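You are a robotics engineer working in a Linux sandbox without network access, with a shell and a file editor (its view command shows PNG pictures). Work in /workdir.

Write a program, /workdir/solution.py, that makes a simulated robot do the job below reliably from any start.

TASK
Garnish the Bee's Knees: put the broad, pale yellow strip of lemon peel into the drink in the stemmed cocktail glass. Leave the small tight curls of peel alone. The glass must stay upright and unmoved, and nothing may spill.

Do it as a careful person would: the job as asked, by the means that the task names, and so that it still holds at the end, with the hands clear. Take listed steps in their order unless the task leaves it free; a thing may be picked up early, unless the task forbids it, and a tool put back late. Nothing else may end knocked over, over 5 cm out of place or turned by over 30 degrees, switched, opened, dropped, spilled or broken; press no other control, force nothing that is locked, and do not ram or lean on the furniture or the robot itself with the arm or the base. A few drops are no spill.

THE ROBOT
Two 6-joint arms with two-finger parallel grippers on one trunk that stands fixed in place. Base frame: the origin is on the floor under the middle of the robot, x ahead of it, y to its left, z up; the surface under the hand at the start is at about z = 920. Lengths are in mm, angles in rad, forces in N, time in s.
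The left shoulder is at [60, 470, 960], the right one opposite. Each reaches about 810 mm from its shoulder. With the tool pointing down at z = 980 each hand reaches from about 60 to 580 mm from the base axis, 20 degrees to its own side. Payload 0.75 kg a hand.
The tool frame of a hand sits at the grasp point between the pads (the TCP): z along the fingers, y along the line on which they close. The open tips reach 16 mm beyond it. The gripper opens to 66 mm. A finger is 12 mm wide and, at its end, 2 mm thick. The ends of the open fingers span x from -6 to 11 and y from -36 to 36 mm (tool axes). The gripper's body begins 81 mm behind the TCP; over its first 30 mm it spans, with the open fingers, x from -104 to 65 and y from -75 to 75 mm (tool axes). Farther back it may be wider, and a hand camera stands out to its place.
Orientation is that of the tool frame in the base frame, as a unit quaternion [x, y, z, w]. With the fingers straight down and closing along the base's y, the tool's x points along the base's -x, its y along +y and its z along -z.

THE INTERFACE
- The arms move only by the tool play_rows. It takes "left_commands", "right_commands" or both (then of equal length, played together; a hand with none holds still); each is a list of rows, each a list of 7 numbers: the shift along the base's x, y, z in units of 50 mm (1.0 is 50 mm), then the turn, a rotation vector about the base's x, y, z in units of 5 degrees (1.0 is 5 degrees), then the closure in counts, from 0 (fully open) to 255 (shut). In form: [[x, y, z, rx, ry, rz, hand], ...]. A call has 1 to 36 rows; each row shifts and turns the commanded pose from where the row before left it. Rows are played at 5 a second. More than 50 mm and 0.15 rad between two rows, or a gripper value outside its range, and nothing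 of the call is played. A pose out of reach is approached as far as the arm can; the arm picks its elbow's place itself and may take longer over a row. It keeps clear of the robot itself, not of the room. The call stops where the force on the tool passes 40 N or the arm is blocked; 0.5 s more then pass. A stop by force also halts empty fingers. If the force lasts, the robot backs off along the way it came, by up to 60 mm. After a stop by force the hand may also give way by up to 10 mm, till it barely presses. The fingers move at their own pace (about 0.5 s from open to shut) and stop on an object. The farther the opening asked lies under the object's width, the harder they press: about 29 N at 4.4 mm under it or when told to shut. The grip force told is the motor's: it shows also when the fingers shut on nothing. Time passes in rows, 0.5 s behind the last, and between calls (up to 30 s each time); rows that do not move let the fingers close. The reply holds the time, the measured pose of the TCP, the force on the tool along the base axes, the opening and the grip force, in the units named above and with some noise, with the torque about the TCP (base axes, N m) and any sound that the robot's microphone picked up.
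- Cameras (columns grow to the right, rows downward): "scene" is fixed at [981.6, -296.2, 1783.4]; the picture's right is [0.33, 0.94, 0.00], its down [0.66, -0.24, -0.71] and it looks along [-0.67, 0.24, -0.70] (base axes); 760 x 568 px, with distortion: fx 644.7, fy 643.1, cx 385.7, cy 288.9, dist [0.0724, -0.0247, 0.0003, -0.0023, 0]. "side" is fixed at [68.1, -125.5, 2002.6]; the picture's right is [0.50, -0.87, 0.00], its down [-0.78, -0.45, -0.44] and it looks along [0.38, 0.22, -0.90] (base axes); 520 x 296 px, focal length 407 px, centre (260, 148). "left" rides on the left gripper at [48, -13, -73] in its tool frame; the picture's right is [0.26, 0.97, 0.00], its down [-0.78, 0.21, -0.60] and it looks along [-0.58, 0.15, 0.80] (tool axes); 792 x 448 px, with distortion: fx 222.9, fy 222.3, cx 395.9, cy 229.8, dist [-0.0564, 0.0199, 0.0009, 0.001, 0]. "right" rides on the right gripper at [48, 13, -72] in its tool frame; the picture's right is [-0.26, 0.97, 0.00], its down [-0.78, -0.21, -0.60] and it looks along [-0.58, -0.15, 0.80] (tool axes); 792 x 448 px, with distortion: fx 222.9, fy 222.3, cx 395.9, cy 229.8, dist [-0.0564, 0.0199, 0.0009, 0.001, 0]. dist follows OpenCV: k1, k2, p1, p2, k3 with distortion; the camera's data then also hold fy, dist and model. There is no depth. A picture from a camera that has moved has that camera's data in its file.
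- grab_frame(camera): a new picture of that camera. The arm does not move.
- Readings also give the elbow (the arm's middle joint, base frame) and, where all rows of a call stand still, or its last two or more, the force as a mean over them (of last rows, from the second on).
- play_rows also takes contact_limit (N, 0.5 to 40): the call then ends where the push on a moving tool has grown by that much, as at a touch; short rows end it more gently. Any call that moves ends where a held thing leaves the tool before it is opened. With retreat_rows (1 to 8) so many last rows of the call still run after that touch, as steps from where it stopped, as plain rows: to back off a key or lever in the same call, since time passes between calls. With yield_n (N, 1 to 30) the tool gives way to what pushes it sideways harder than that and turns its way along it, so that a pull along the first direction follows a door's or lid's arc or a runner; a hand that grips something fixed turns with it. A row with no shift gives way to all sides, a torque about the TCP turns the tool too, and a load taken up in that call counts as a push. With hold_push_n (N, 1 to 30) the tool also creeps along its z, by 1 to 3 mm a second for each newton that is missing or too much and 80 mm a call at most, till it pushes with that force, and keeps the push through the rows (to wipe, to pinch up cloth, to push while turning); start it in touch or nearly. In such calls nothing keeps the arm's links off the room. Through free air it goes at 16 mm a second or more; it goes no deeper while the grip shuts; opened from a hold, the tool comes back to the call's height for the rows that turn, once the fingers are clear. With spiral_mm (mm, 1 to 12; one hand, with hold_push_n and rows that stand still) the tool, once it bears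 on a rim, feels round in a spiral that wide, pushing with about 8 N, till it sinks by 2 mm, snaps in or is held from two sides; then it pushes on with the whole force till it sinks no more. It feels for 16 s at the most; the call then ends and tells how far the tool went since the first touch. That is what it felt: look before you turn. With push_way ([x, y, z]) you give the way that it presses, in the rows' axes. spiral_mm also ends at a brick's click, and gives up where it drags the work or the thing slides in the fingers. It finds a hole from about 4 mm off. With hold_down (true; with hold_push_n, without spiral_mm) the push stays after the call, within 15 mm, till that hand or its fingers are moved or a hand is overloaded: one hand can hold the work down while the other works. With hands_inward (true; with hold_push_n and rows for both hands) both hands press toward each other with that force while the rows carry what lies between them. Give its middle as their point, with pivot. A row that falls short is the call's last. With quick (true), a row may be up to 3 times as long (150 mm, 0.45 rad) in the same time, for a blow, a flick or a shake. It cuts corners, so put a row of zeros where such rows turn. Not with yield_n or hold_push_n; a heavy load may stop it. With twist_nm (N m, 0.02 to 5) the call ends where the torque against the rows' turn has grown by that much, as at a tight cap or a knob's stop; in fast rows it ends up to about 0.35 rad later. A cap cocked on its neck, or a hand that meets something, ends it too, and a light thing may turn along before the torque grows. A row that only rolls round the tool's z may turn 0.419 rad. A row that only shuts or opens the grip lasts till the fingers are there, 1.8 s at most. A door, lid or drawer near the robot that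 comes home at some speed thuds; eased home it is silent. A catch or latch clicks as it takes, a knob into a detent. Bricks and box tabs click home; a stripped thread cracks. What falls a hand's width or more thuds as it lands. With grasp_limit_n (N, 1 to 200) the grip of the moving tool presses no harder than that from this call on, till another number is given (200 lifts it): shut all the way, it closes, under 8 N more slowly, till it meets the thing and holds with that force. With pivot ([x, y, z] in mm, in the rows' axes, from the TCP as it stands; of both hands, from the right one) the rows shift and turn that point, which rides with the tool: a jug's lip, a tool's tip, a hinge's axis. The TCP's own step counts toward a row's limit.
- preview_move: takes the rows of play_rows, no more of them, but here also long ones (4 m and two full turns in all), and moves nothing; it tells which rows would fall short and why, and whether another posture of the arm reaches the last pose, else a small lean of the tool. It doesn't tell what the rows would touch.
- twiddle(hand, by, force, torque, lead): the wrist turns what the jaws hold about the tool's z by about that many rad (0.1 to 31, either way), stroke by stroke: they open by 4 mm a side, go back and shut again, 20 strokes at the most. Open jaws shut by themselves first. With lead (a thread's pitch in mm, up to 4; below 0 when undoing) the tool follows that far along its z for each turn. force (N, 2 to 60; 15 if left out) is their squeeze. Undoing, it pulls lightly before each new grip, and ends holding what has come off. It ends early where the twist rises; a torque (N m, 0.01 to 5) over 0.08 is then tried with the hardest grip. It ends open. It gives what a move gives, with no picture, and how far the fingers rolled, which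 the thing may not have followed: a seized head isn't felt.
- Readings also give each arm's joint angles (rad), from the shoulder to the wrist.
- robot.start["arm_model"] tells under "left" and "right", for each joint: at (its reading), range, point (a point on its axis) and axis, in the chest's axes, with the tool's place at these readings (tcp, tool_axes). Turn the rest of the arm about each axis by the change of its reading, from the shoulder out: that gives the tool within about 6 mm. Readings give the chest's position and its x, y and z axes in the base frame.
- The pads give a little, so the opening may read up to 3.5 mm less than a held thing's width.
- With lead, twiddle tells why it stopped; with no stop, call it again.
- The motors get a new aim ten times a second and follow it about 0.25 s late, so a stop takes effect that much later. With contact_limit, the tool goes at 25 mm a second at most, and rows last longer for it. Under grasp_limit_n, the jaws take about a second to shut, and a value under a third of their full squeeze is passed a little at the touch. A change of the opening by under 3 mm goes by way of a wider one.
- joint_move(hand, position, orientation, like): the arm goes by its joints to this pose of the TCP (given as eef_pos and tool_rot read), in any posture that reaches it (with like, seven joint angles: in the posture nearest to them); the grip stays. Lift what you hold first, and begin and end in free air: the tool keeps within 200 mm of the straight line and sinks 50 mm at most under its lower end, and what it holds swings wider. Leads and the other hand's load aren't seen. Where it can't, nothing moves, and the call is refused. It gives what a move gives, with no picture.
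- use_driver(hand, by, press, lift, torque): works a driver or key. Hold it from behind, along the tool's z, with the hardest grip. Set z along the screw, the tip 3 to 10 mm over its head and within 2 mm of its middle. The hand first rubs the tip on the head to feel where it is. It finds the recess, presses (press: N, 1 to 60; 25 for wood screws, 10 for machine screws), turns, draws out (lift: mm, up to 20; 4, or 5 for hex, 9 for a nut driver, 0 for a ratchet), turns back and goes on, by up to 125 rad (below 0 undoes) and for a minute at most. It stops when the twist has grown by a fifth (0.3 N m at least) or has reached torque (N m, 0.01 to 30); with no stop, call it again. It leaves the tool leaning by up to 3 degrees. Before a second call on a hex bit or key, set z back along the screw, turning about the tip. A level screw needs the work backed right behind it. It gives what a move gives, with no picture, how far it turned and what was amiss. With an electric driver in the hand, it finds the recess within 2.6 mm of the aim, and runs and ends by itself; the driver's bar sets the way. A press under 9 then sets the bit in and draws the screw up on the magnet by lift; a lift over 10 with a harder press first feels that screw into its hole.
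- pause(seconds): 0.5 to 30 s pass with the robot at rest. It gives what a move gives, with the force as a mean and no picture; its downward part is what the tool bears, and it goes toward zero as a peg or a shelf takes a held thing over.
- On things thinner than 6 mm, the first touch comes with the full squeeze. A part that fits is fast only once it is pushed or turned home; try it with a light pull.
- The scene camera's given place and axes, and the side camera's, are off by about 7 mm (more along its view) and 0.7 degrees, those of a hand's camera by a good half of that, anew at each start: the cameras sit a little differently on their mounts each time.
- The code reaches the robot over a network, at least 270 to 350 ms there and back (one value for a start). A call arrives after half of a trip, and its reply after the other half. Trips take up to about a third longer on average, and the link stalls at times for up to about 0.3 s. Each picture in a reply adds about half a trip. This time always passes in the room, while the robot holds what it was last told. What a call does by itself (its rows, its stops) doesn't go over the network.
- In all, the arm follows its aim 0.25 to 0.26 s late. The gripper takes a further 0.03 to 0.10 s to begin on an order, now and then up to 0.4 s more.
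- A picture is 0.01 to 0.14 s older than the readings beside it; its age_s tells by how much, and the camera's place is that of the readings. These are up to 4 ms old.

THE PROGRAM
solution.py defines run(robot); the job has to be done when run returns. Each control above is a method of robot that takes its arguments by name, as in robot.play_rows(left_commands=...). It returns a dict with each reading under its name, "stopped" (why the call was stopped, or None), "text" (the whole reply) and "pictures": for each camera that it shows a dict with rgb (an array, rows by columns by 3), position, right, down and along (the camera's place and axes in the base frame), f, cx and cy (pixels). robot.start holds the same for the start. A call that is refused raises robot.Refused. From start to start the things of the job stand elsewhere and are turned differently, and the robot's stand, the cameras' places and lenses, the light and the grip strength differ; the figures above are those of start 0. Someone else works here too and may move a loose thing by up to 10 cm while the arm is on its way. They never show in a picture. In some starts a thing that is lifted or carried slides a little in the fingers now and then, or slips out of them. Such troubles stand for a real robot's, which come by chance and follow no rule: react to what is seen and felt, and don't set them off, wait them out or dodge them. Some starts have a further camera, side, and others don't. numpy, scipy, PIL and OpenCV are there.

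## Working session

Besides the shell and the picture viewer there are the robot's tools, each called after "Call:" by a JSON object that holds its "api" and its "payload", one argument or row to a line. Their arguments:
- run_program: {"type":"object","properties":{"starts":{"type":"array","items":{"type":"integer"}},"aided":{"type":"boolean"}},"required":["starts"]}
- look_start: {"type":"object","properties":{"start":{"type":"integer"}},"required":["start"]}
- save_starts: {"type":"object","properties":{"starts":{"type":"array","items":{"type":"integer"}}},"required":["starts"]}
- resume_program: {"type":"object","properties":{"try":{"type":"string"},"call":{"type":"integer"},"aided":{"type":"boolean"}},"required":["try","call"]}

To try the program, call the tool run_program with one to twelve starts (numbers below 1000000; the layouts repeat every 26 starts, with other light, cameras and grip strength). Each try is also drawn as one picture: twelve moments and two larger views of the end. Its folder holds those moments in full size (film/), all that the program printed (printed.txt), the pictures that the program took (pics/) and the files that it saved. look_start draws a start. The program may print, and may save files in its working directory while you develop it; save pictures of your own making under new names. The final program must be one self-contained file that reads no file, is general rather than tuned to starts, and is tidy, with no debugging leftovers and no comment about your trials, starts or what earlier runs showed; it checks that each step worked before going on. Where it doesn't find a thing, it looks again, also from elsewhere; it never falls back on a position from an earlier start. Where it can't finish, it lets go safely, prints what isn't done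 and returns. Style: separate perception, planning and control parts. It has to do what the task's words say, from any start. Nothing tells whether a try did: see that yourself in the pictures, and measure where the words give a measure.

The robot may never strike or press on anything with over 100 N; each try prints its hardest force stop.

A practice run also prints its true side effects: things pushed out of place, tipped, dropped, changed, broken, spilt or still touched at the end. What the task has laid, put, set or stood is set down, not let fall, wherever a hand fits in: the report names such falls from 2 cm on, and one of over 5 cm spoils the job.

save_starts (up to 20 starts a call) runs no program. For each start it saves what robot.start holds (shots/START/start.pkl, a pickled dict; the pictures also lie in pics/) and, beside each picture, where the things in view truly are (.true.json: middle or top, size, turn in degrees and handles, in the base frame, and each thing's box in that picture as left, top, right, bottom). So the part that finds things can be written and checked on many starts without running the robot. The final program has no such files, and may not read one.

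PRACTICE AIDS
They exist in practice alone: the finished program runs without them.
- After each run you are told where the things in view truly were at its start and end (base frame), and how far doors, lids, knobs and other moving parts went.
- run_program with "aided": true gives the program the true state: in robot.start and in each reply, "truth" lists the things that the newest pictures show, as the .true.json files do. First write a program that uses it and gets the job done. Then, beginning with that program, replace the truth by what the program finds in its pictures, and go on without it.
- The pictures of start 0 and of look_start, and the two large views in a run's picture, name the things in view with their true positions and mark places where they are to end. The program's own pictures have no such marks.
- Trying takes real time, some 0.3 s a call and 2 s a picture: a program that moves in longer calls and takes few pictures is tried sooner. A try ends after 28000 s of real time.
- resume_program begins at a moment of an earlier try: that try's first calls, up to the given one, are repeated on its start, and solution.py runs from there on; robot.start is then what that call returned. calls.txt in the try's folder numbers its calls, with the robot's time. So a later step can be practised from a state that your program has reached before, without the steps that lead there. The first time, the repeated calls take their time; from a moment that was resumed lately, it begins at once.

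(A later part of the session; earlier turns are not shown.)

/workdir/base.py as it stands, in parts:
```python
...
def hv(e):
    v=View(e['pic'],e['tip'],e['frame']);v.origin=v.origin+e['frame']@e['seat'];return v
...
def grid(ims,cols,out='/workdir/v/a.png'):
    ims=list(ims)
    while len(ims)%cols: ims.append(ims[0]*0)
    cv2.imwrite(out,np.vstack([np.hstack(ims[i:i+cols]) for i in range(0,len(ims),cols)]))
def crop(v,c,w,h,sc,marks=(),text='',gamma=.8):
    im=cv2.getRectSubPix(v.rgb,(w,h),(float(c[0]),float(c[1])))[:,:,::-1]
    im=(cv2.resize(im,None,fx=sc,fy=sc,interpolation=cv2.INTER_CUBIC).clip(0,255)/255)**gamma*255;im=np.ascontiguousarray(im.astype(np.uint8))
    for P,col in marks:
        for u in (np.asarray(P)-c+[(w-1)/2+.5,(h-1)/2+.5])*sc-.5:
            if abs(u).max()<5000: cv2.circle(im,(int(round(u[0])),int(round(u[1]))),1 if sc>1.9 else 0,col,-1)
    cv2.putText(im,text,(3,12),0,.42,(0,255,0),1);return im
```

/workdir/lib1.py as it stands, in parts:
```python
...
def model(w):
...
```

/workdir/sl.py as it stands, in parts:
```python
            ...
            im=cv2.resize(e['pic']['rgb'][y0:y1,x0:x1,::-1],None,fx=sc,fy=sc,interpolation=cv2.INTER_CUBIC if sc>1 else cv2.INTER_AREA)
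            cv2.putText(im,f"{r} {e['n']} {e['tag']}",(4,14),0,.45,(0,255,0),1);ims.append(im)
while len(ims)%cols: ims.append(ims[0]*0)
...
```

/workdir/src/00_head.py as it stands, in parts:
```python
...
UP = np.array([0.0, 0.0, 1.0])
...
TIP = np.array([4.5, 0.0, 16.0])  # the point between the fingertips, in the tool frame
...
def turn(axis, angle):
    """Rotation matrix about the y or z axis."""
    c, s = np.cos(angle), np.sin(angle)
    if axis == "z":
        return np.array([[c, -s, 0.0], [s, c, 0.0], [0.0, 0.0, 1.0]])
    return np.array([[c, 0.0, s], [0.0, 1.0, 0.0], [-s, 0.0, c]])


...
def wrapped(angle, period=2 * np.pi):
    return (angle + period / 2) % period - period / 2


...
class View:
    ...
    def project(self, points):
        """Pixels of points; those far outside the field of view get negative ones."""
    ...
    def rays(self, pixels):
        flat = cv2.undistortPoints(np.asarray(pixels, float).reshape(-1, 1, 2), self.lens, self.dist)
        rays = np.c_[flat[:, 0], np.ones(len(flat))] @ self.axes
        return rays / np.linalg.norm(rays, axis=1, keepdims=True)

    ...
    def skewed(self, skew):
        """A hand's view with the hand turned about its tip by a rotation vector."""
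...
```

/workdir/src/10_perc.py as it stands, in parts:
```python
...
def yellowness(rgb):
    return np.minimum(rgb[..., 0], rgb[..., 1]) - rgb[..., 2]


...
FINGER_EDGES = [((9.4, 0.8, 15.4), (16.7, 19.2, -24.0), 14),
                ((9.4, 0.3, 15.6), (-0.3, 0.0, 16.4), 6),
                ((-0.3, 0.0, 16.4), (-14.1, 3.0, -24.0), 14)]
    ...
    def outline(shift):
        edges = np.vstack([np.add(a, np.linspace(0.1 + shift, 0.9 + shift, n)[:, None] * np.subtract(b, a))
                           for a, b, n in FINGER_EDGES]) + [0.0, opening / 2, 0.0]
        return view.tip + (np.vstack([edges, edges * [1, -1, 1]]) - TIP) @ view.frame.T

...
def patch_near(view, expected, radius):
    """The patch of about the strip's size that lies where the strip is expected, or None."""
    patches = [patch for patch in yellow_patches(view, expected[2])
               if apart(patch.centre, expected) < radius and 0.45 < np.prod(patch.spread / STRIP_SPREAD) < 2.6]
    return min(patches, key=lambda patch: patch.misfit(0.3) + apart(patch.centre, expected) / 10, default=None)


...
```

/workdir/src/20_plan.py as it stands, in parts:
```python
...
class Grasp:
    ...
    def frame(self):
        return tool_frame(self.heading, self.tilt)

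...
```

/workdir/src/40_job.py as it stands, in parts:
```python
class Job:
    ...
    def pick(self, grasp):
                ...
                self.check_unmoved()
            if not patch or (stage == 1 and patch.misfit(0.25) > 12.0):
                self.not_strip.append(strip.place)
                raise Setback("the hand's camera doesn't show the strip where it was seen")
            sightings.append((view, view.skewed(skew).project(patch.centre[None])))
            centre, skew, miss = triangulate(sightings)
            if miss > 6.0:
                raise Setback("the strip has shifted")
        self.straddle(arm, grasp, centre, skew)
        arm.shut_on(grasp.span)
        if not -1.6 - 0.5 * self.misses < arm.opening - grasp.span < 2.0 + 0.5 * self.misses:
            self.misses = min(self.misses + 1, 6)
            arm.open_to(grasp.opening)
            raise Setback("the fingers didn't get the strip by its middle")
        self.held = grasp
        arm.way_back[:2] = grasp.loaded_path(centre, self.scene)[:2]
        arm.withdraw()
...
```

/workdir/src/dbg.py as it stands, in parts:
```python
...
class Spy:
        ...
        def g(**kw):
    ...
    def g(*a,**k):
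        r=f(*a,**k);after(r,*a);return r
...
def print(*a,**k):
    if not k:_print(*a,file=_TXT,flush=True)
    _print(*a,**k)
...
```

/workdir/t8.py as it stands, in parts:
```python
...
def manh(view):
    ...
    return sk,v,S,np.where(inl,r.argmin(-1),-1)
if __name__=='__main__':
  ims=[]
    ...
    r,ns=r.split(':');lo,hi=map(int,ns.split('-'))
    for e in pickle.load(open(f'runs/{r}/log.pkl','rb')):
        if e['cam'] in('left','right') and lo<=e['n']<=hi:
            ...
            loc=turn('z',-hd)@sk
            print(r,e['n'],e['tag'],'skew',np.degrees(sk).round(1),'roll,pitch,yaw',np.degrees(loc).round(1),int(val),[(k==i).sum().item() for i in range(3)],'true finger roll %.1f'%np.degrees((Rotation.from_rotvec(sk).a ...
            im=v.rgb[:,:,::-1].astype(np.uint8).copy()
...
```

View /workdir/v/a.png

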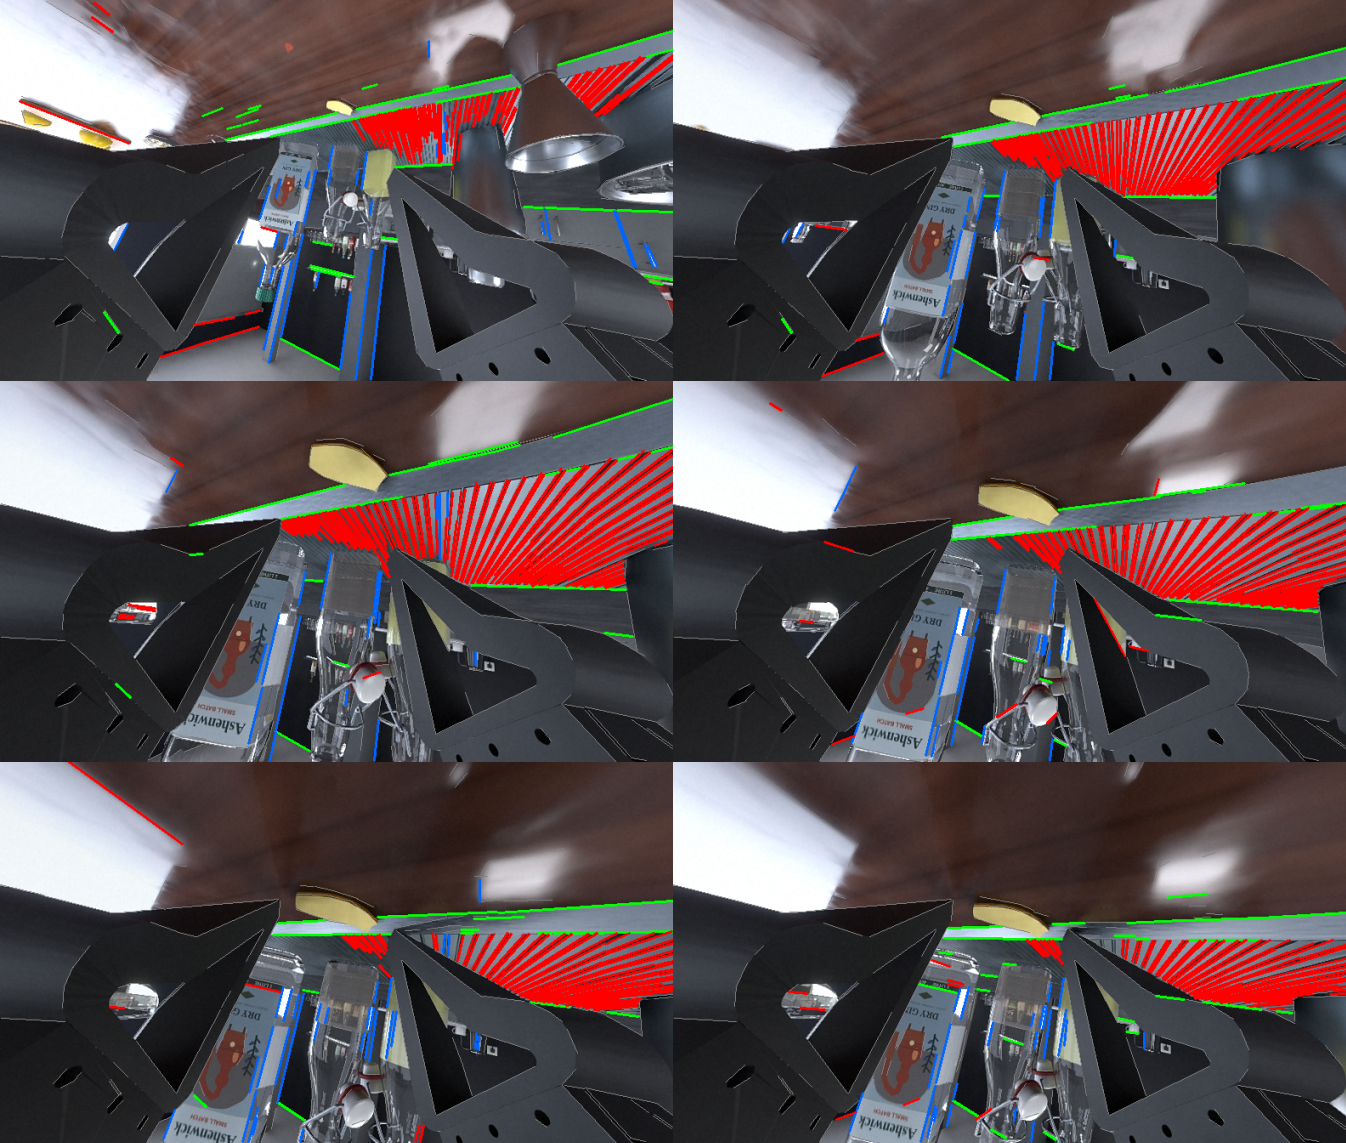

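```bash
cd /workdir && cat > t9.py <<'E'
from t8 import *
def tri(S):
    A=np.zeros((3,3));b=np.zeros(3);last=S[-1][0]
    for v,p in S:
        r=v.rays(p)[0];w=1/(0.6+0.01*np.linalg.norm(v.tip-last.tip))**2;M=(np.eye(3)-np.outer(r,r))*w;A+=M;b+=M@v.origin
    A[2,2]+=1/100;b[2]+=924/100
    c=np.linalg.solve(A,b);return c,[round(float(np.linalg.norm(np.cross(c-v.origin,v.rays(p)[0]))),1) for v,p in S]
for r in sys.argv[1:]:
    S=[];c=None;prev='';
    for e in pickle.load(open(f'runs/{r}/log.pkl','rb')):
        if e['cam'] not in('left','right'):continue
        if e['tag'] not in('pick','straddle'): S=[];prev='';continue
        if e['tag']=='pick' and (prev=='straddle' or len(S)==4):S=[]
        prev=e['tag'];v=hv(e)
        if e['tag']=='pick': sk=manh(v)[0]
        v=v.skewed(sk);y=v.frame[:,1];hd=np.arctan2(y[1],y[0])-np.pi/2;tilt=np.arccos(-v.frame[2,2]);T=np.array(e['truth']['twist']['centre'],float);Rz=turn('z',-hd)
        if not S:c=T
        if e['tag']=='pick':
            p=patch_near(v,c,50)
            if p is None:continue
            S.append((v,v.project(p.centre[None])));c,ms=tri(S)
            if len(S)>=3:print(r,e['n'],len(S),'t%.0f'%np.degrees(tilt),'tri-true',(Rz@(c-T)).round(1),ms,'sp',p.spread.round(1),'dh %.0f'%np.degrees(wrapped(p.heading-np.radians(e['truth']['twist']['yaw']),np.pi)))
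        else:
            z=v.tip[2]-5*np.sin(tilt)-abs(y[2])*e['opening']/2+4
            p=patch_near(v,np.r_[c[:2],z],50)
            print('    down',e['n'],'roll %.1f'%np.degrees(y[2]),'z-tri %.1f'%(z-c[2]),'meas',(Rz@(p.centre-v.tip))[:2].round(1),'by tri',(Rz@(c-v.tip))[:2].round(1),'sp',p.spread.round(1),'dh %.0f'%np.degrees(wrapped(p.heading-np.radians(e['truth']['twist']['yaw']),np.pi)),'rel',round(np.degrees(wrapped(np.radians(e['truth']['twist']['yaw'])-hd))))
E
python3 t9.py 013_start2 013_start12 008_start8 008_start6 007_start0; grep -h shut runs/008_start8/dbg.txt runs/008_start6/dbg.txt
```

```text
013_start2 14 3 t38 tri-true [1.9 1.8 1.8] [1.2, 0.2, 0.0] sp [10.9  6. ] dh 1
013_start2 19 4 t40 tri-true [-0.3  2.3  4. ] [1.9, 0.6, 0.7, 0.7] sp [11.   6.1] dh 0
    down 24 roll -2.3 z-tri 2.0 meas [-10.6  -2.2] by tri [-6.5 -2.7] sp [10.1  5.6] dh 0 rel 88
    down 31 roll -1.9 z-tri 2.0 meas [-3.6 -0.2] by tri [ 1.2 -0.7] sp [10.2  5.7] dh -0 rel 88
013_start2 52 3 t44 tri-true [-0.7 -1.4  0.7] [3.5, 0.5, 0.3] sp [10.1  5.5] dh -1
013_start2 57 4 t45 tri-true [-3.5 -1.5  3.6] [3.8, 1.5, 0.3, 0.6] sp [11.  6.] dh -1
    down 62 roll -1.4 z-tri 0.7 meas [-9.9  0.6] by tri [-7.5 -0.1] sp [10.2  5.7] dh -3 rel 90
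    down 69 roll -1.4 z-tri 0.7 meas [-4.8  0.5] by tri [-1.9  0.1] sp [10.2  5.7] dh -4 rel 90
013_start2 90 3 t43 tri-true [2.5 0.8 1.3] [2.1, 0.0, 0.1] sp [10.5  5.8] dh -1
013_start2 95 4 t45 tri-true [-0.6  1.   4.1] [2.7, 0.8, 0.5, 0.6] sp [11.2  6.2] dh -2
    down 99 roll -1.8 z-tri 2.0 meas [-12.1  -0.9] by tri [-7.2 -1.7] sp [10.1  5.7] dh -4 rel 89
    down 107 roll -2.0 z-tri 2.2 meas [-4.5 -0.6] by tri [ 1.3 -1.5] sp [10.1  5.8] dh -4 rel 89
013_start2 128 3 t49 tri-true [ 5.9 -2.1 -3.7] [2.8, 0.3, 0.2] sp [10.4  5.7] dh 1
013_start2 133 4 t49 tri-true [-3.5 -3.   2.7] [2.8, 1.8, 0.1, 0.4] sp [12.3  6.8] dh 2
    down 138 roll -0.5 z-tri 1.0 meas [-11.3  -1.2] by tri [-8.5 -0.9] sp [10.4  5.9] dh 5 rel -69
    down 146 roll -0.2 z-tri 1.0 meas [-3.9  0.8] by tri [-0.4  1.5] sp [10.6  6. ] dh 6 rel -68
013_start2 167 3 t48 tri-true [4.2 1.4 1.8] [0.9, 0.3, 0.1] sp [11.6  5.8] dh 2
013_start2 172 4 t51 tri-true [0.5 1.2 4.7] [1.3, 0.5, 0.3, 0.3] sp [12.1  5.9] dh 2
    down 177 roll -0.4 z-tri 1.8 meas [-11.5  -0.4] by tri [-7.3  0. ] sp [11.8  5.1] dh 4 rel -18
    down 185 roll -0.5 z-tri 2.2 meas [-6.7  0.1] by tri [-1.6  0.6] sp [11.8  5. ] dh 4 rel -18
013_start2 218 3 t38 tri-true [-9.  -0.1 -0.6] [1.6, 1.0, 0.2] sp [10.1  5.7] dh -1
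013_start2 223 4 t36 tri-true [-4.2 -1.2 -5.7] [1.3, 1.5, 0.1, 0.3] sp [9.  5.2] dh -1
    down 228 roll -1.9 z-tri -0.3 meas [-0.7 -2.1] by tri [-1.1 -2.2] sp [9.7 5.6] dh -2 rel 178
013_start12 15 3 t16 tri-true [ 1.4 -3.5  0.8] [0.4, 0.3, 0.1] sp [10.4  5.8] dh 1
013_start12 20 4 t20 tri-true [ 1.5 -3.9  0.8] [0.4, 0.1, 0.5, 0.3] sp [10.6  5.9] dh 1
    down 24 roll -0.6 z-tri 3.2 meas [-7.  -2.1] by tri [-4.6 -0.8] sp [10.1  5.6] dh 1 rel 178
013_start12 59 3 t29 tri-true [-0.2 -1.7  0.4] [2.5, 0.5, 0.3] sp [10.7  5.3] dh -1
013_start12 64 4 t30 tri-true [-0.8 -2.   1. ] [2.9, 0.8, 0.3, 0.4] sp [11.2  5.5] dh -1
    down 69 roll -0.5 z-tri 0.3 meas [-4.1 -0.4] by tri [-3.4  0.5] sp [11.2  5.3] dh -1 rel -2
008_start8 14 3 t46 tri-true [-0.4 -4.  -3.7] [1.2, 0.4, 0.1] sp [10.1  5.8] dh -2
008_start8 19 4 t45 tri-true [-1.8 -4.  -2.5] [1.2, 0.7, 0.1, 0.1] sp [10.5  6.1] dh -2
    down 24 roll 0.2 z-tri -0.2 meas [-7.9 -1.5] by tri [-8.6 -1.3] sp [10.5  6.3] dh -2 rel 91
    down 30 roll 0.0 z-tri 0.8 meas [-7.9  0.2] by tri [-6.1  0.4] sp [10.2  6.1] dh -3 rel 91
008_start8 51 3 t47 tri-true [-0.8 -3.4 -3.6] [1.4, 0.6, 0.1] sp [9.8 5.6] dh -2
008_start8 56 4 t44 tri-true [-2.5 -3.1 -2. ] [1.3, 1.0, 0.0, 0.2] sp [10.5  6.1] dh -1
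    down 61 roll 0.1 z-tri -0.8 meas [-4.6 -1. ] by tri [-6.2 -0.1] sp [10.5  6.4] dh -2 rel 91
008_start8 87 3 t46 tri-true [ 2.  -4.9 -5.5] [1.2, 0.4, 0.1] sp [10.8  5.3] dh 1
008_start8 92 4 t44 tri-true [ 0.2 -4.6 -3.9] [1.3, 0.9, 0.1, 0.2] sp [11.7  5.6] dh 0
    down 97 roll 0.5 z-tri 0.1 meas [-3.3  0.5] by tri [-5.2  0.9] sp [12.1  5.4] dh 1 rel -11
008_start6 15 3 t38 tri-true [-2.3 -3.9 -3.4] [1.5, 0.9, 0.1] sp [9.9 5.5] dh 1
008_start6 20 4 t35 tri-true [-0.9 -4.  -4.8] [1.7, 0.5, 0.5, 0.2] sp [9.6 5.4] dh 0
    down 25 roll 1.0 z-tri -0.3 meas [-1.7  0.2] by tri [-1.5  1. ] sp [9.4 5.4] dh 0 rel -179
008_start6 46 3 t42 tri-true [ 0.9 -4.8 -6.3] [1.8, 0.6, 0.2] sp [9.8 5.5] dh 1
008_start6 51 4 t39 tri-true [-2.3 -5.  -3.7] [1.9, 1.0, 0.2, 0.2] sp [10.   5.7] dh 1
    down 56 roll 0.6 z-tri -1.0 meas [-0.8 -0.9] by tri [-3.1 -0.8] sp [9.5 5.5] dh 1 rel -176
008_start6 77 3 t43 tri-true [-6.1 -7.6  9.2] [9.0, 0.8, 0.1] sp [9.7 5.5] dh -0
008_start6 82 4 t47 tri-true [ 3.1 -7.4  1.8] [9.9, 0.7, 0.8, 0.6] sp [9.  5.3] dh -1
    down 88 roll 1.0 z-tri 1.5 meas [-9.6  2.1] by tri [-5.2  3. ] sp [10.4  6.5] dh -2 rel 104
    down 95 roll 1.4 z-tri 1.8 meas [-5.3  1.1] by tri [-0.  2.] sp [10.3  6.6] dh -1 rel 104
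    down 100 roll 1.8 z-tri 1.9 meas [-4.   2.4] by tri [1.1 3.2] sp [10.4  6.6] dh -1 rel 104
008_start6 121 3 t45 tri-true [ 4.  -4.7 -1.3] [3.7, 0.4, 0.2] sp [12.1  8.3] dh -4
008_start6 126 4 t46 tri-true [ 4.8 -5.4 -1.7] [4.0, 0.3, 0.8, 0.6] sp [11.6  8.3] dh -11
    down 132 roll 1.4 z-tri 0.8 meas [2.9 3.2] by tri [0.  2.8] sp [14.3  9.4] dh -33 rel 75
    down 141 roll 1.2 z-tri 0.7 meas [-3.8  2.8] by tri [-5.8  2.3] sp [13.8  9.3] dh -31 rel 75
008_start6 176 3 t45 tri-true [ 1.5 -5.6 -0.3] [4.4, 0.4, 0.3] sp [10.9  6.1] dh -1
008_start6 181 4 t45 tri-true [ 4. -6. -2.] [4.5, 0.5, 0.7, 0.5] sp [10.8  6. ] dh -0
    down 186 roll 1.7 z-tri 2.4 meas [-3.9  2.3] by tri [0.5 3.4] sp [10.9  6.2] dh -4 rel 84
007_start0 14 3 t20 tri-true [-11.4  -1.6   5.3] [0.9, 0.9, 0.4] sp [10.7  5.5] dh 1
007_start0 19 4 t21 tri-true [-13.6  -2.6  10. ] [0.6, 1.7, 0.8, 0.8] sp [10.8  5.4] dh 0
    down 24 roll -0.7 z-tri -6.2 meas [ 2.2 -0.7] by tri [-3.6 -2.5] sp [11.1  5.5] dh 1 rel -2
 shut 31 0.0 False
 shut 62 36.4 True
 shut 98 21.6 True
 shut 26 0.0 False
 shut 57 0.0 False
 shut 101 0.0 False
 shut 142 36.7 True
 shut 187 37.1 True
```

```bash
cd /workdir && cat > t10.py <<'E'
from t8 import *
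ims=[]
for r,ns in (('011_start3',(181,203,227,251,271,334)),('013_start2',(24,31,62,69,107,146)),('008_start8',(24,30,61)),('008_start6',(88,100,186))):
    for e in pickle.load(open(f'runs/{r}/log.pkl','rb')):
        if e['cam'] not in('left','right') or e['n'] not in ns:continue
        v=hv(e);v=v.skewed(manh(v)[0]);y=v.frame[:,1];hd=np.arctan2(y[1],y[0])-np.pi/2;tilt=np.arccos(-v.frame[2,2]);T=np.array(e['truth']['twist']['centre'],float);Rz=turn('z',-hd)
        z=v.tip[2]-5*np.sin(tilt)-abs(y[2])*e['opening']/2+4
        p=patch_near(v,np.r_[T[:2],z],50)
        print(r,e['n'],'t%.0f'%np.degrees(tilt),'roll %.1f'%np.degrees(y[2]),'z %.1f'%z,'meas',(Rz@(p.centre-v.tip))[:2].round(1),'sp',p.spread.round(1),'rel',round(np.degrees(wrapped(np.radians(e['truth']['twist']['yaw'])-hd))),'seat',e['seat'].round(1))
        F=np.vstack([np.add(a,np.linspace(0,.3 if n>6 else 1,6)[:,None]*np.subtract(b,a)) for a,b,n in FINGER_EDGES])+[0,e['opening']/2,0];F=v.tip+(np.vstack([F,F*[1,-1,1]])-TIP)@v.frame.T
        ims.append(crop(v,v.project(v.tip[None])[0],190,100,2.5,[(v.project(F),(0,0,255))],f"{r} {e['n']}",.6))
grid(ims,3)
E
python3 t10.py
```

```text
011_start3 181 t39 roll -0.1 z 923.4 meas [-5.7 -1.2] sp [10.4  6.1] rel -91 seat [ 2.3  1.1 -2.7]
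011_start3 203 t39 roll -0.2 z 921.9 meas [-7.  -1.8] sp [10.5  6.1] rel -90 seat [ 2.3  1.1 -2.7]
011_start3 227 t39 roll -0.3 z 922.3 meas [-4.7 -2.7] sp [10.5  6.1] rel -89 seat [ 2.3  1.1 -2.7]
011_start3 251 t39 roll -0.4 z 921.9 meas [-9.  -2.5] sp [10.6  6.1] rel -90 seat [ 2.3  1.1 -2.7]
011_start3 271 t39 roll -0.3 z 922.5 meas [-3.7 -0.8] sp [10.4  6.1] rel -90 seat [ 2.3  1.1 -2.7]
011_start3 334 t39 roll -0.2 z 923.1 meas [-9.9 -0.5] sp [10.5  6.2] rel -90 seat [ 2.3  1.1 -2.7]
013_start2 24 t40 roll -2.3 z 929.9 meas [-10.6  -2.2] sp [10.1  5.6] rel 88 seat [-1.1  1.9  0.3]
013_start2 31 t41 roll -2.0 z 929.9 meas [-3.6 -0.2] sp [10.2  5.7] rel 88 seat [-1.1  1.9  0.3]
013_start2 62 t45 roll -1.4 z 928.3 meas [-9.9  0.6] sp [10.2  5.7] rel 90 seat [-1.1  1.9  0.3]
013_start2 69 t44 roll -1.4 z 928.3 meas [-4.8  0.5] sp [10.2  5.7] rel 90 seat [-1.1  1.9  0.3]
013_start2 107 t45 roll -2.1 z 930.3 meas [-4.3 -0.6] sp [10.1  5.8] rel 90 seat [-1.1  1.9  0.3]
013_start2 146 t49 roll -0.1 z 927.7 meas [-4.   0.8] sp [10.6  6. ] rel -68 seat [-1.1  1.9  0.3]
008_start8 24 t45 roll 0.1 z 921.3 meas [-8.  -1.5] sp [10.5  6.3] rel 91 seat [-6.7 -1.9  5.9]
008_start8 30 t45 roll -0.0 z 922.3 meas [-7.9  0.2] sp [10.2  6.1] rel 91 seat [-6.7 -1.9  5.9]
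008_start8 61 t45 roll 0.1 z 921.2 meas [-4.5 -1. ] sp [10.5  6.4] rel 91 seat [-6.7 -1.9  5.9]
008_start6 88 t47 roll 1.0 z 927.3 meas [-9.5  2.1] sp [10.4  6.4] rel 103 seat [0.4 4.5 1.8]
008_start6 100 t47 roll 1.9 z 927.7 meas [-3.8  2.5] sp [10.4  6.6] rel 104 seat [0.4 4.5 1.8]
008_start6 186 t46 roll 1.7 z 924.4 meas [-3.9  2.3] sp [10.9  6.3] rel 85 seat [0.4 4.5 1.8]
```

View /workdir/v/a.png

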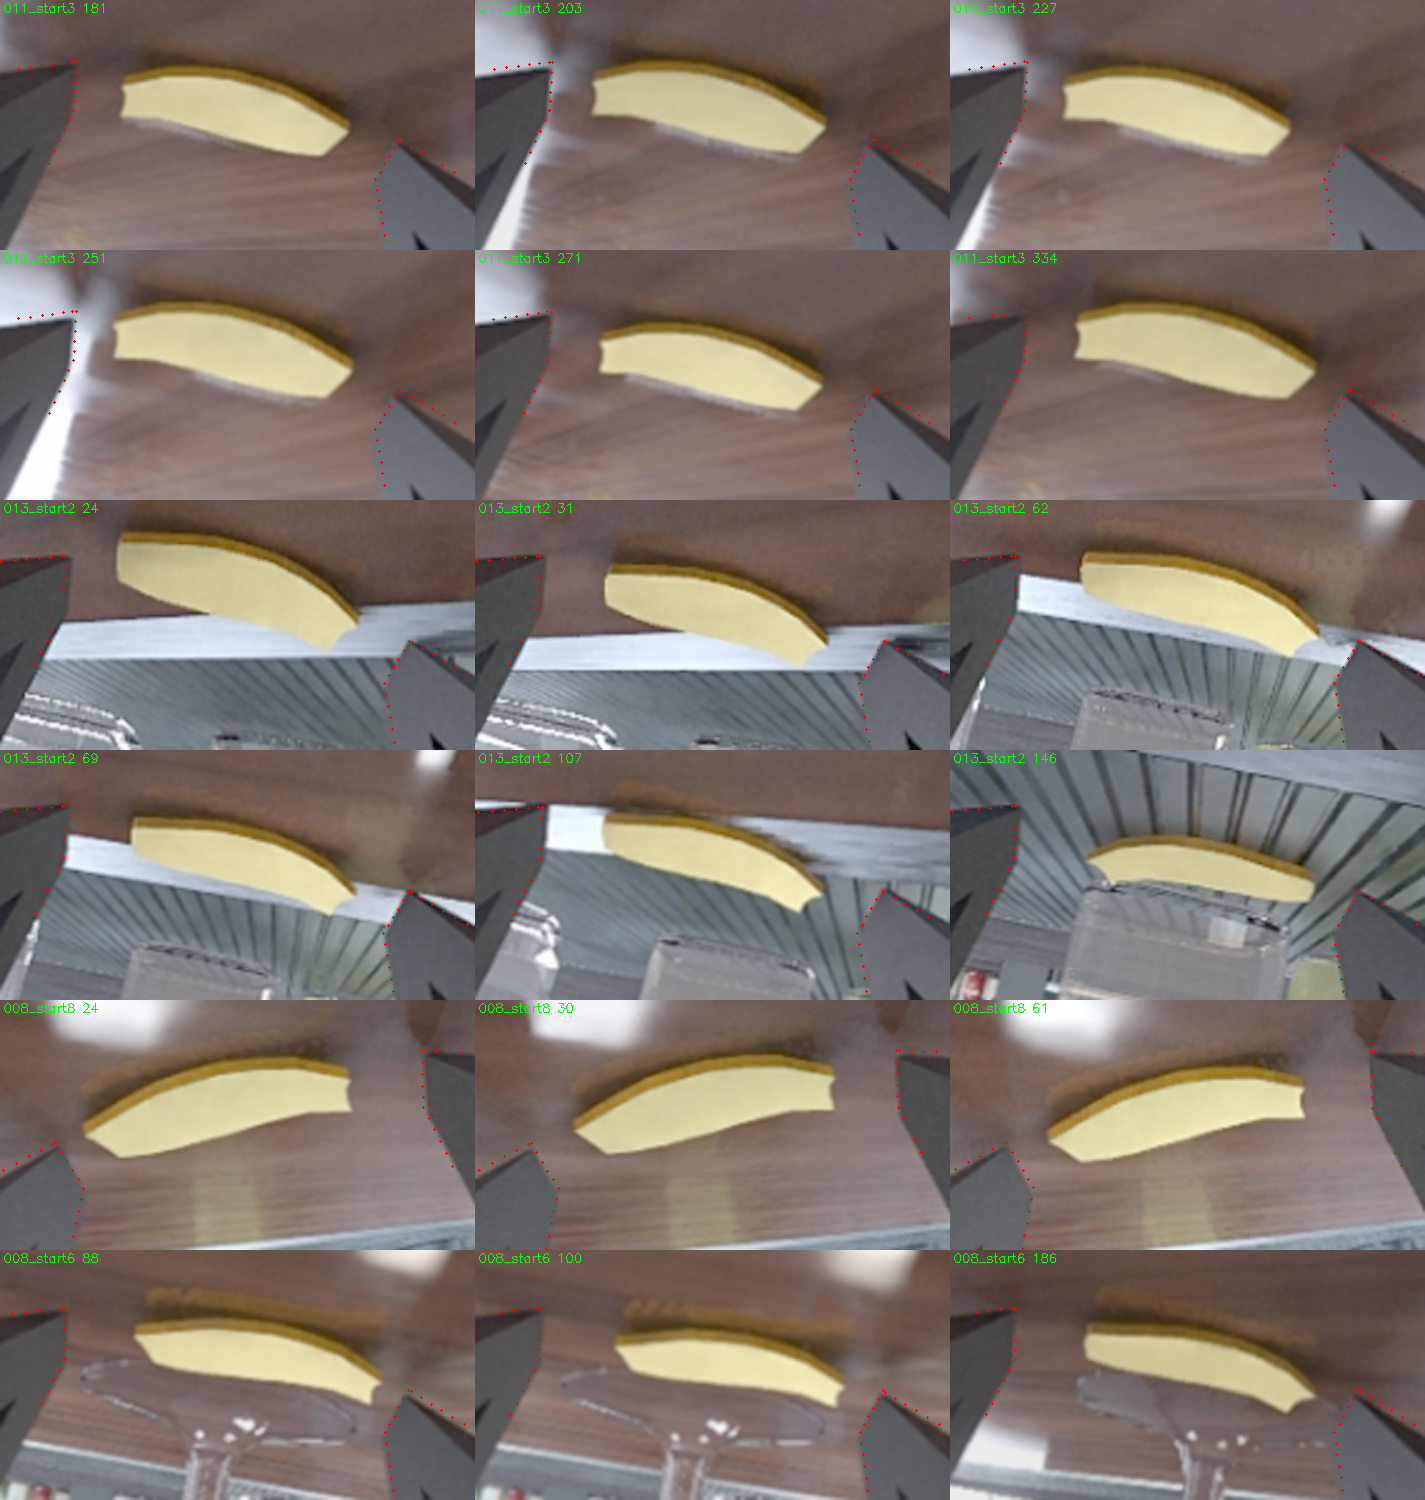

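```bash
cd /workdir && cat > t11.py <<'E'
from t8 import *
def face(v,p):
    o=p.outline;x0,y0=(o.min(0)-5).astype(int);x1,y1=(o.max(0)+6).astype(int);im=v.rgb[y0:y1,x0:x1]
    m=np.zeros(im.shape[:2],np.uint8);cv2.fillPoly(m,[(o-[x0,y0]).round().astype(np.int32)],1)
    col=np.median(im[cv2.erode(m,np.ones((5,5),np.uint8))>0],axis=0)
    f=np.minimum((im[...,1]/col[1]-.8)/.4,yellowness(im)/yellowness(col)-.5)
    f=cv2.resize(f,None,fx=4,fy=4,interpolation=cv2.INTER_LINEAR)
    c=max(cv2.findContours((f>0).astype(np.uint8),cv2.RETR_EXTERNAL,cv2.CHAIN_APPROX_NONE)[0],key=len)[:,0]
    return ((c+.5)/4-.5+[x0,y0])[np.linspace(0,len(c)-1,70).astype(int)]
if __name__=='__main__':
  DATA=[]
  for r in ('007_start0','008_start6','008_start8','013_start2','013_start12','011_start3','010_start3'):
    grp=0;lastT=None;cnt=0
    for e in pickle.load(open(f'runs/{r}/log.pkl','rb')):
        if e['cam'] not in('left','right') or e['tag'] not in('pick','straddle','hover','down',''):continue
        if r=='008_start6' and e['n']>60 or r=='013_start2' and 110<e['n']<200 or r=='010_start3' and not(e['n']<45 or 220<e['n']<270) or r=='011_start3' and not(e['n']<45 or 160<e['n']<205):continue
        T=np.array(e['truth']['twist']['centre'],float)
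        if T[2]>924.5 or e['tip'][2]>1030:continue
        v=hv(e);sk,val=manh(v)[:2];v=v.skewed(sk);p=patch_near(v,T,50)
        if p is None or val<1300:continue
        if lastT is None or (T!=lastT).any():grp+=1
        lastT=T;o=face(v,p)
        DATA.append(dict(r=r,n=e['n'],grp=(r,grp),T=T,yaw=np.radians(e['truth']['twist']['yaw']),origin=v.origin,rays=v.rays(o),full=v.rays(p.outline[::4]),tip=v.tip,frame=v.frame,tag=e['tag'],c=p.centre,opening=e['opening']))
  pickle.dump(DATA,open('/tmp/shape.pkl','wb'));print(len(DATA))
E
python3 t11.py
cat > t12.py <<'E'
from base import *
from scipy.sparse import lil_matrix
DATA=pickle.load(open('/tmp/shape.pkl','rb'))
def curve(m,n=12):
    C=m[:12].reshape(4,3);out=[];t=np.linspace(0,1,n,endpoint=False)[:,None];q=4*t*(1-t);cu=q*(2*t-1)
    out.append(C[0]+(C[1]-C[0])*t+q*[0,m[12],m[13]]+cu*[0,m[14],m[15]])
    out.append((C[1]+(C[2]-C[1])*t+q*[m[20],0,m[21]])[::3])
    out.append(C[2]+(C[3]-C[2])*t+q*[0,m[16],m[17]]+cu*[0,m[18],m[19]])
    out.append((C[3]+(C[0]-C[3])*t+q*[m[22],0,m[23]])[::3])
    return np.vstack(out)
def dist(P,d):
    a=d['rays'].mean(0);a/=np.linalg.norm(a);u=np.cross(a,UP);u/=np.linalg.norm(u);B=np.array([u,np.cross(a,u)])
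    R=np.linalg.norm(d['c']-d['origin']);X=P-d['origin'];X=X@B.T/(X@a)[:,None]*R;O=d['rays']@B.T/(d['rays']@a)[:,None]*R
    E=np.roll(X,-1,0)-X;W=O[:,None]-X;t=np.clip((W*E).sum(-1)/(E*E).sum(-1),0,1)
    D=np.linalg.norm(W-t[...,None]*E,axis=-1);k=D.argmin(1);i=np.arange(len(O))
    return D[i,k]*np.sign(E[k,0]*W[i,k,1]-E[k,1]*W[i,k,0])
if __name__=='__main__':
    G=sorted({d['grp'] for d in DATA});N=len(DATA)
    def res(x):
        m=x[:24];K=curve(m);pos=x[24:24+3*N].reshape(N,3);g=x[24+3*N:].reshape(-1,3);r=[]
        for i,d in enumerate(DATA):
            r.append(dist(K@turn('z',d['yaw']).T+pos[i],d)/1.0);r.append((pos[i]-g[G.index(d['grp'])])/(.7+.02*max(d['tip'][2]-935,0)))
        r.append(K.mean(0)*10);return np.concatenate(r)
    m0=np.r_[-18,-6,0,18,-6,0,18,6,0,-18,6,0,-4,-1,0,0,4,-1,0,0,0,0,0,0]
    pos=np.array([d['c'] for d in DATA]);g=np.array([np.mean([d['c'] for d in DATA if d['grp']==k],0) for k in G])
    x0=np.r_[m0,pos.ravel(),g.ravel()];S=lil_matrix((len(res(x0)),len(x0)))
    S[:,:24]=1
    for i,d in enumerate(DATA):
        S[73*i:73*i+73,24+3*i:27+3*i]=1;j=24+3*N+3*G.index(d['grp']);S[73*i+70:73*i+73,j:j+3]=1
    f=least_squares(res,x0,jac_sparsity=S,loss='soft_l1',f_scale=.5,max_nfev=60);x=f.x;K=curve(x[:24]);np.save('/tmp/model.npy',x[:24])
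    print(K.round(1)[::2].tolist());pos=x[24:24+3*N].reshape(N,3)
    for i,d in enumerate(DATA):
        if d['tag'] in('straddle','down'):
            y=d['frame'][:,1];hd=np.arctan2(y[1],y[0])-np.pi/2
            print(d['r'],d['n'],'t%.0f'%np.degrees(np.arccos(-d['frame'][2,2])),'rel',round(np.degrees(wrapped(d['yaw']-hd))),'roll %.1f'%np.degrees(y[2]),(turn('z',-hd)@(pos[i]-d['tip'])).round(1),'rms %.2f'%f.fun[73*i:73*i+70].std())
    im=np.full((620,1100,3),255,np.uint8)
    for (a,b),o in(((0,1),(330,200)),((0,2),(330,500)),((1,2),(880,500))):
        P=(K[:,[a,b]]*[14,-14]+o).astype(np.int32);cv2.polylines(im,[P],True,(0,0,0),1);cv2.polylines(im,[P[:13]],False,(0,0,255),2);cv2.polylines(im,[P[12:17]],False,(0,200,0),2);cv2.drawMarker(im,o,(255,0,0))
    cv2.imwrite('v/a.png',im)
E
time python3 t12.py
```

```text
66
[[-18.4, -5.7, 0.3], [-12.2, -8.8, -0.0], [-6.0, -10.4, -0.6], [0.1, -10.6, -1.0], [6.3, -9.8, -0.9], [12.4, -8.1, -0.0], [18.6, -5.7, 2.0], [18.1, -0.0, 1.4], [18.6, 5.7, 2.0], [12.4, 8.1, -0.1], [6.2, 9.8, -0.9], [0.1, 10.6, -0.9], [-6.1, 10.3, -0.4], [-12.2, 8.8, 0.1], [-18.4, 5.7, 0.4], [-19.1, 0.0, -0.5]]
007_start0 24 t20 rel -2 roll -0.6 [ 1.  -0.8  2.8] rms 0.09
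008_start8 24 t45 rel 91 roll 0.1 [-8.6 -1.   1.1] rms 0.08
008_start8 30 t45 rel 91 roll -0.0 [-6.2  0.4  0.2] rms 0.09
008_start8 61 t45 rel 91 roll 0.1 [-5.4 -0.6  1.2] rms 0.08
008_start8 97 t45 rel -12 roll 0.1 [-6.5  1.1  1.1] rms 0.09
013_start2 24 t40 rel 88 roll -2.3 [-7.2 -1.7 -1.5] rms 0.59
013_start2 31 t41 rel 88 roll -2.0 [ 0.   0.1 -1.3] rms 0.11
013_start2 62 t45 rel 90 roll -1.4 [-6.2  0.9 -1.1] rms 0.51
013_start2 69 t44 rel 90 roll -1.4 [-0.8  0.4 -1.1] rms 0.09
013_start2 99 t45 rel 89 roll -1.8 [-7.8 -0.8 -1.7] rms 0.70
013_start2 107 t45 rel 90 roll -2.1 [ 0.5 -0.5 -1.9] rms 0.10
013_start12 24 t20 rel 178 roll -0.6 [-7.4 -2.   2.2] rms 0.33
013_start12 69 t30 rel -2 roll -0.5 [-4.4 -0.5  1.2] rms 0.09
011_start3 20 t20 rel -89 roll -0.4 [-3.5 -1.4  2.7] rms 0.08
011_start3 41 t20 rel -90 roll 0.0 [-6.5 -1.3  3.1] rms 0.08
011_start3 181 t39 rel -91 roll -0.1 [-4.7 -1.5  0.9] rms 0.10
011_start3 203 t39 rel -90 roll -0.2 [-7.1 -2.2  1.5] rms 0.10
010_start3 19 t14 rel 180 roll -0.2 [-5.  -0.2  3.9] rms 0.14
real	0m13.511s
user	0m13.600s
sys	0m0.060s
```

View /workdir/v/a.png

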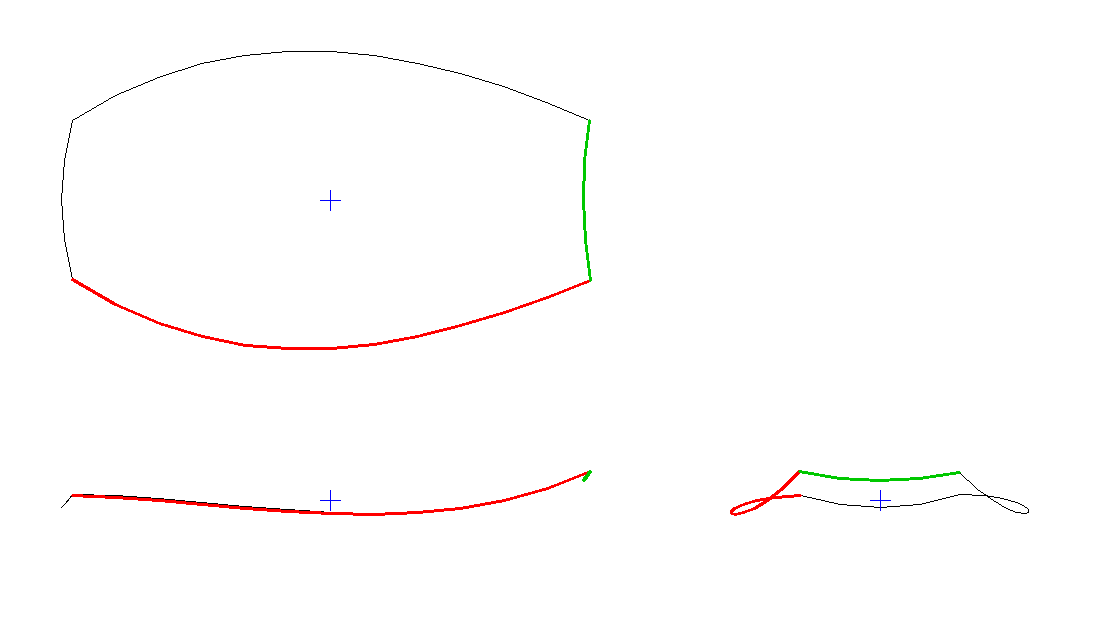

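```bash
cd /workdir && grep -E "^  mv|^  nudge|touch|shut" runs/013_start2/dbg.txt | sed -E 's/ +/ /g' | sed -n '4,16p;25,36p' ; echo;  grep -E "^  mv|^  nudge|touch|shut" runs/013_start12/dbg.txt | sed -E 's/ +/ /g' | sed -n '4,9p'
```

```text
 mv 17 l [640 179 942] err [ 0.6 -0.3 2.2] F 25 st 533 w 59.0
 mv 20 l [639 181 945] err [-1.3 -0.7 -1.2] F 19 st 533 w 59.0
 mv 21 l [639 181 922] err [2. 0.2 8.4] F 10 st 527 w 58.8
 nudge 7.4 [640.9 181.8 930.3] 59.0 F [-19.7 7.3 -0.9]
 touch 22 err [1.4 0.5 3.5] F [-19.7 7.3 -0.9]
 mv 25 l [641 182 948] err [-1.6 0. -2.1] F 9 st 535 w 59.0
 mv 26 l [634 185 948] err [ 1.7 -0.2 1.2] F 25 st 527 w 59.0
 mv 27 l [634 185 925] err [0.2 0.1 4.9] F 16 st 521 w 58.7
 nudge -3.0 [634.4 185.4 930. ] 58.7 F [ 2.2 0.8 11. ]
 nudge 6.8 [633.7 185.4 930.2] 59.2 F [-9.3 4.2 0.9]
 touch 29 err [-0.2 0. -0.1] F [-9.3 4.2 0.9]
 shut 32 0.0
 mv 34 l [640 179 942] err [ 0.3 3.2 -3.3] F 23 st 533 w 59.0
 mv 58 l [640 162 945] err [-0.9 -0. -0.2] F 15 st 528 w 59.0
 mv 59 l [640 162 922] err [ 1.3 -1.2 6.5] F 15 st 522 w 59.2
 nudge 5.5 [640.5 160.6 928.4] 59.2 F [-5. 3.7 4.5]
 touch 60 err [ 0.8 -1.3 1.6] F [-5. 3.7 4.5]
 mv 63 l [641 161 947] err [-1.3 0.4 -2.3] F 9 st 529 w 59.0
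 mv 64 l [635 163 946] err [0.8 0.6 1.8] F 25 st 523 w 59.0
 mv 65 l [635 163 923] err [ 0.4 -0.6 5.1] F 12 st 518 w 59.2
 nudge -3.0 [635.5 161.8 928.5] 59.2 F [ 2.2 -1.1 11.6]
 nudge 7.1 [635.1 161.8 928.4] 59.0 F [-5.1 3. 2.7]
 touch 67 err [ 0.5 -1.1 -0. ] F [-5.1 3. 2.7]
 shut 70 0.0
 mv 72 l [642 161 943] err [ 1.8 7. -4.5] F 22 st 529 w 58.7

 mv 13 l [485 333 965] err [0.7 0.2 1.3] F 8 st 477 w 42.8
 mv 18 l [485 332 940] err [ 0.1 -0.3 -0.5] F 7 st 458 w 42.8
 mv 21 l [486 331 917] err [0.2 0.3 8.7] F 15 st 455 w 43.6
 nudge 7.7 [486.1 331.2 925.9] 42.8 F [-10.7 4.8 2.4]
 touch 22 err [-0.4 0.4 3.8] F [-10.7 4.8 2.4]
 shut 25 20.9
```

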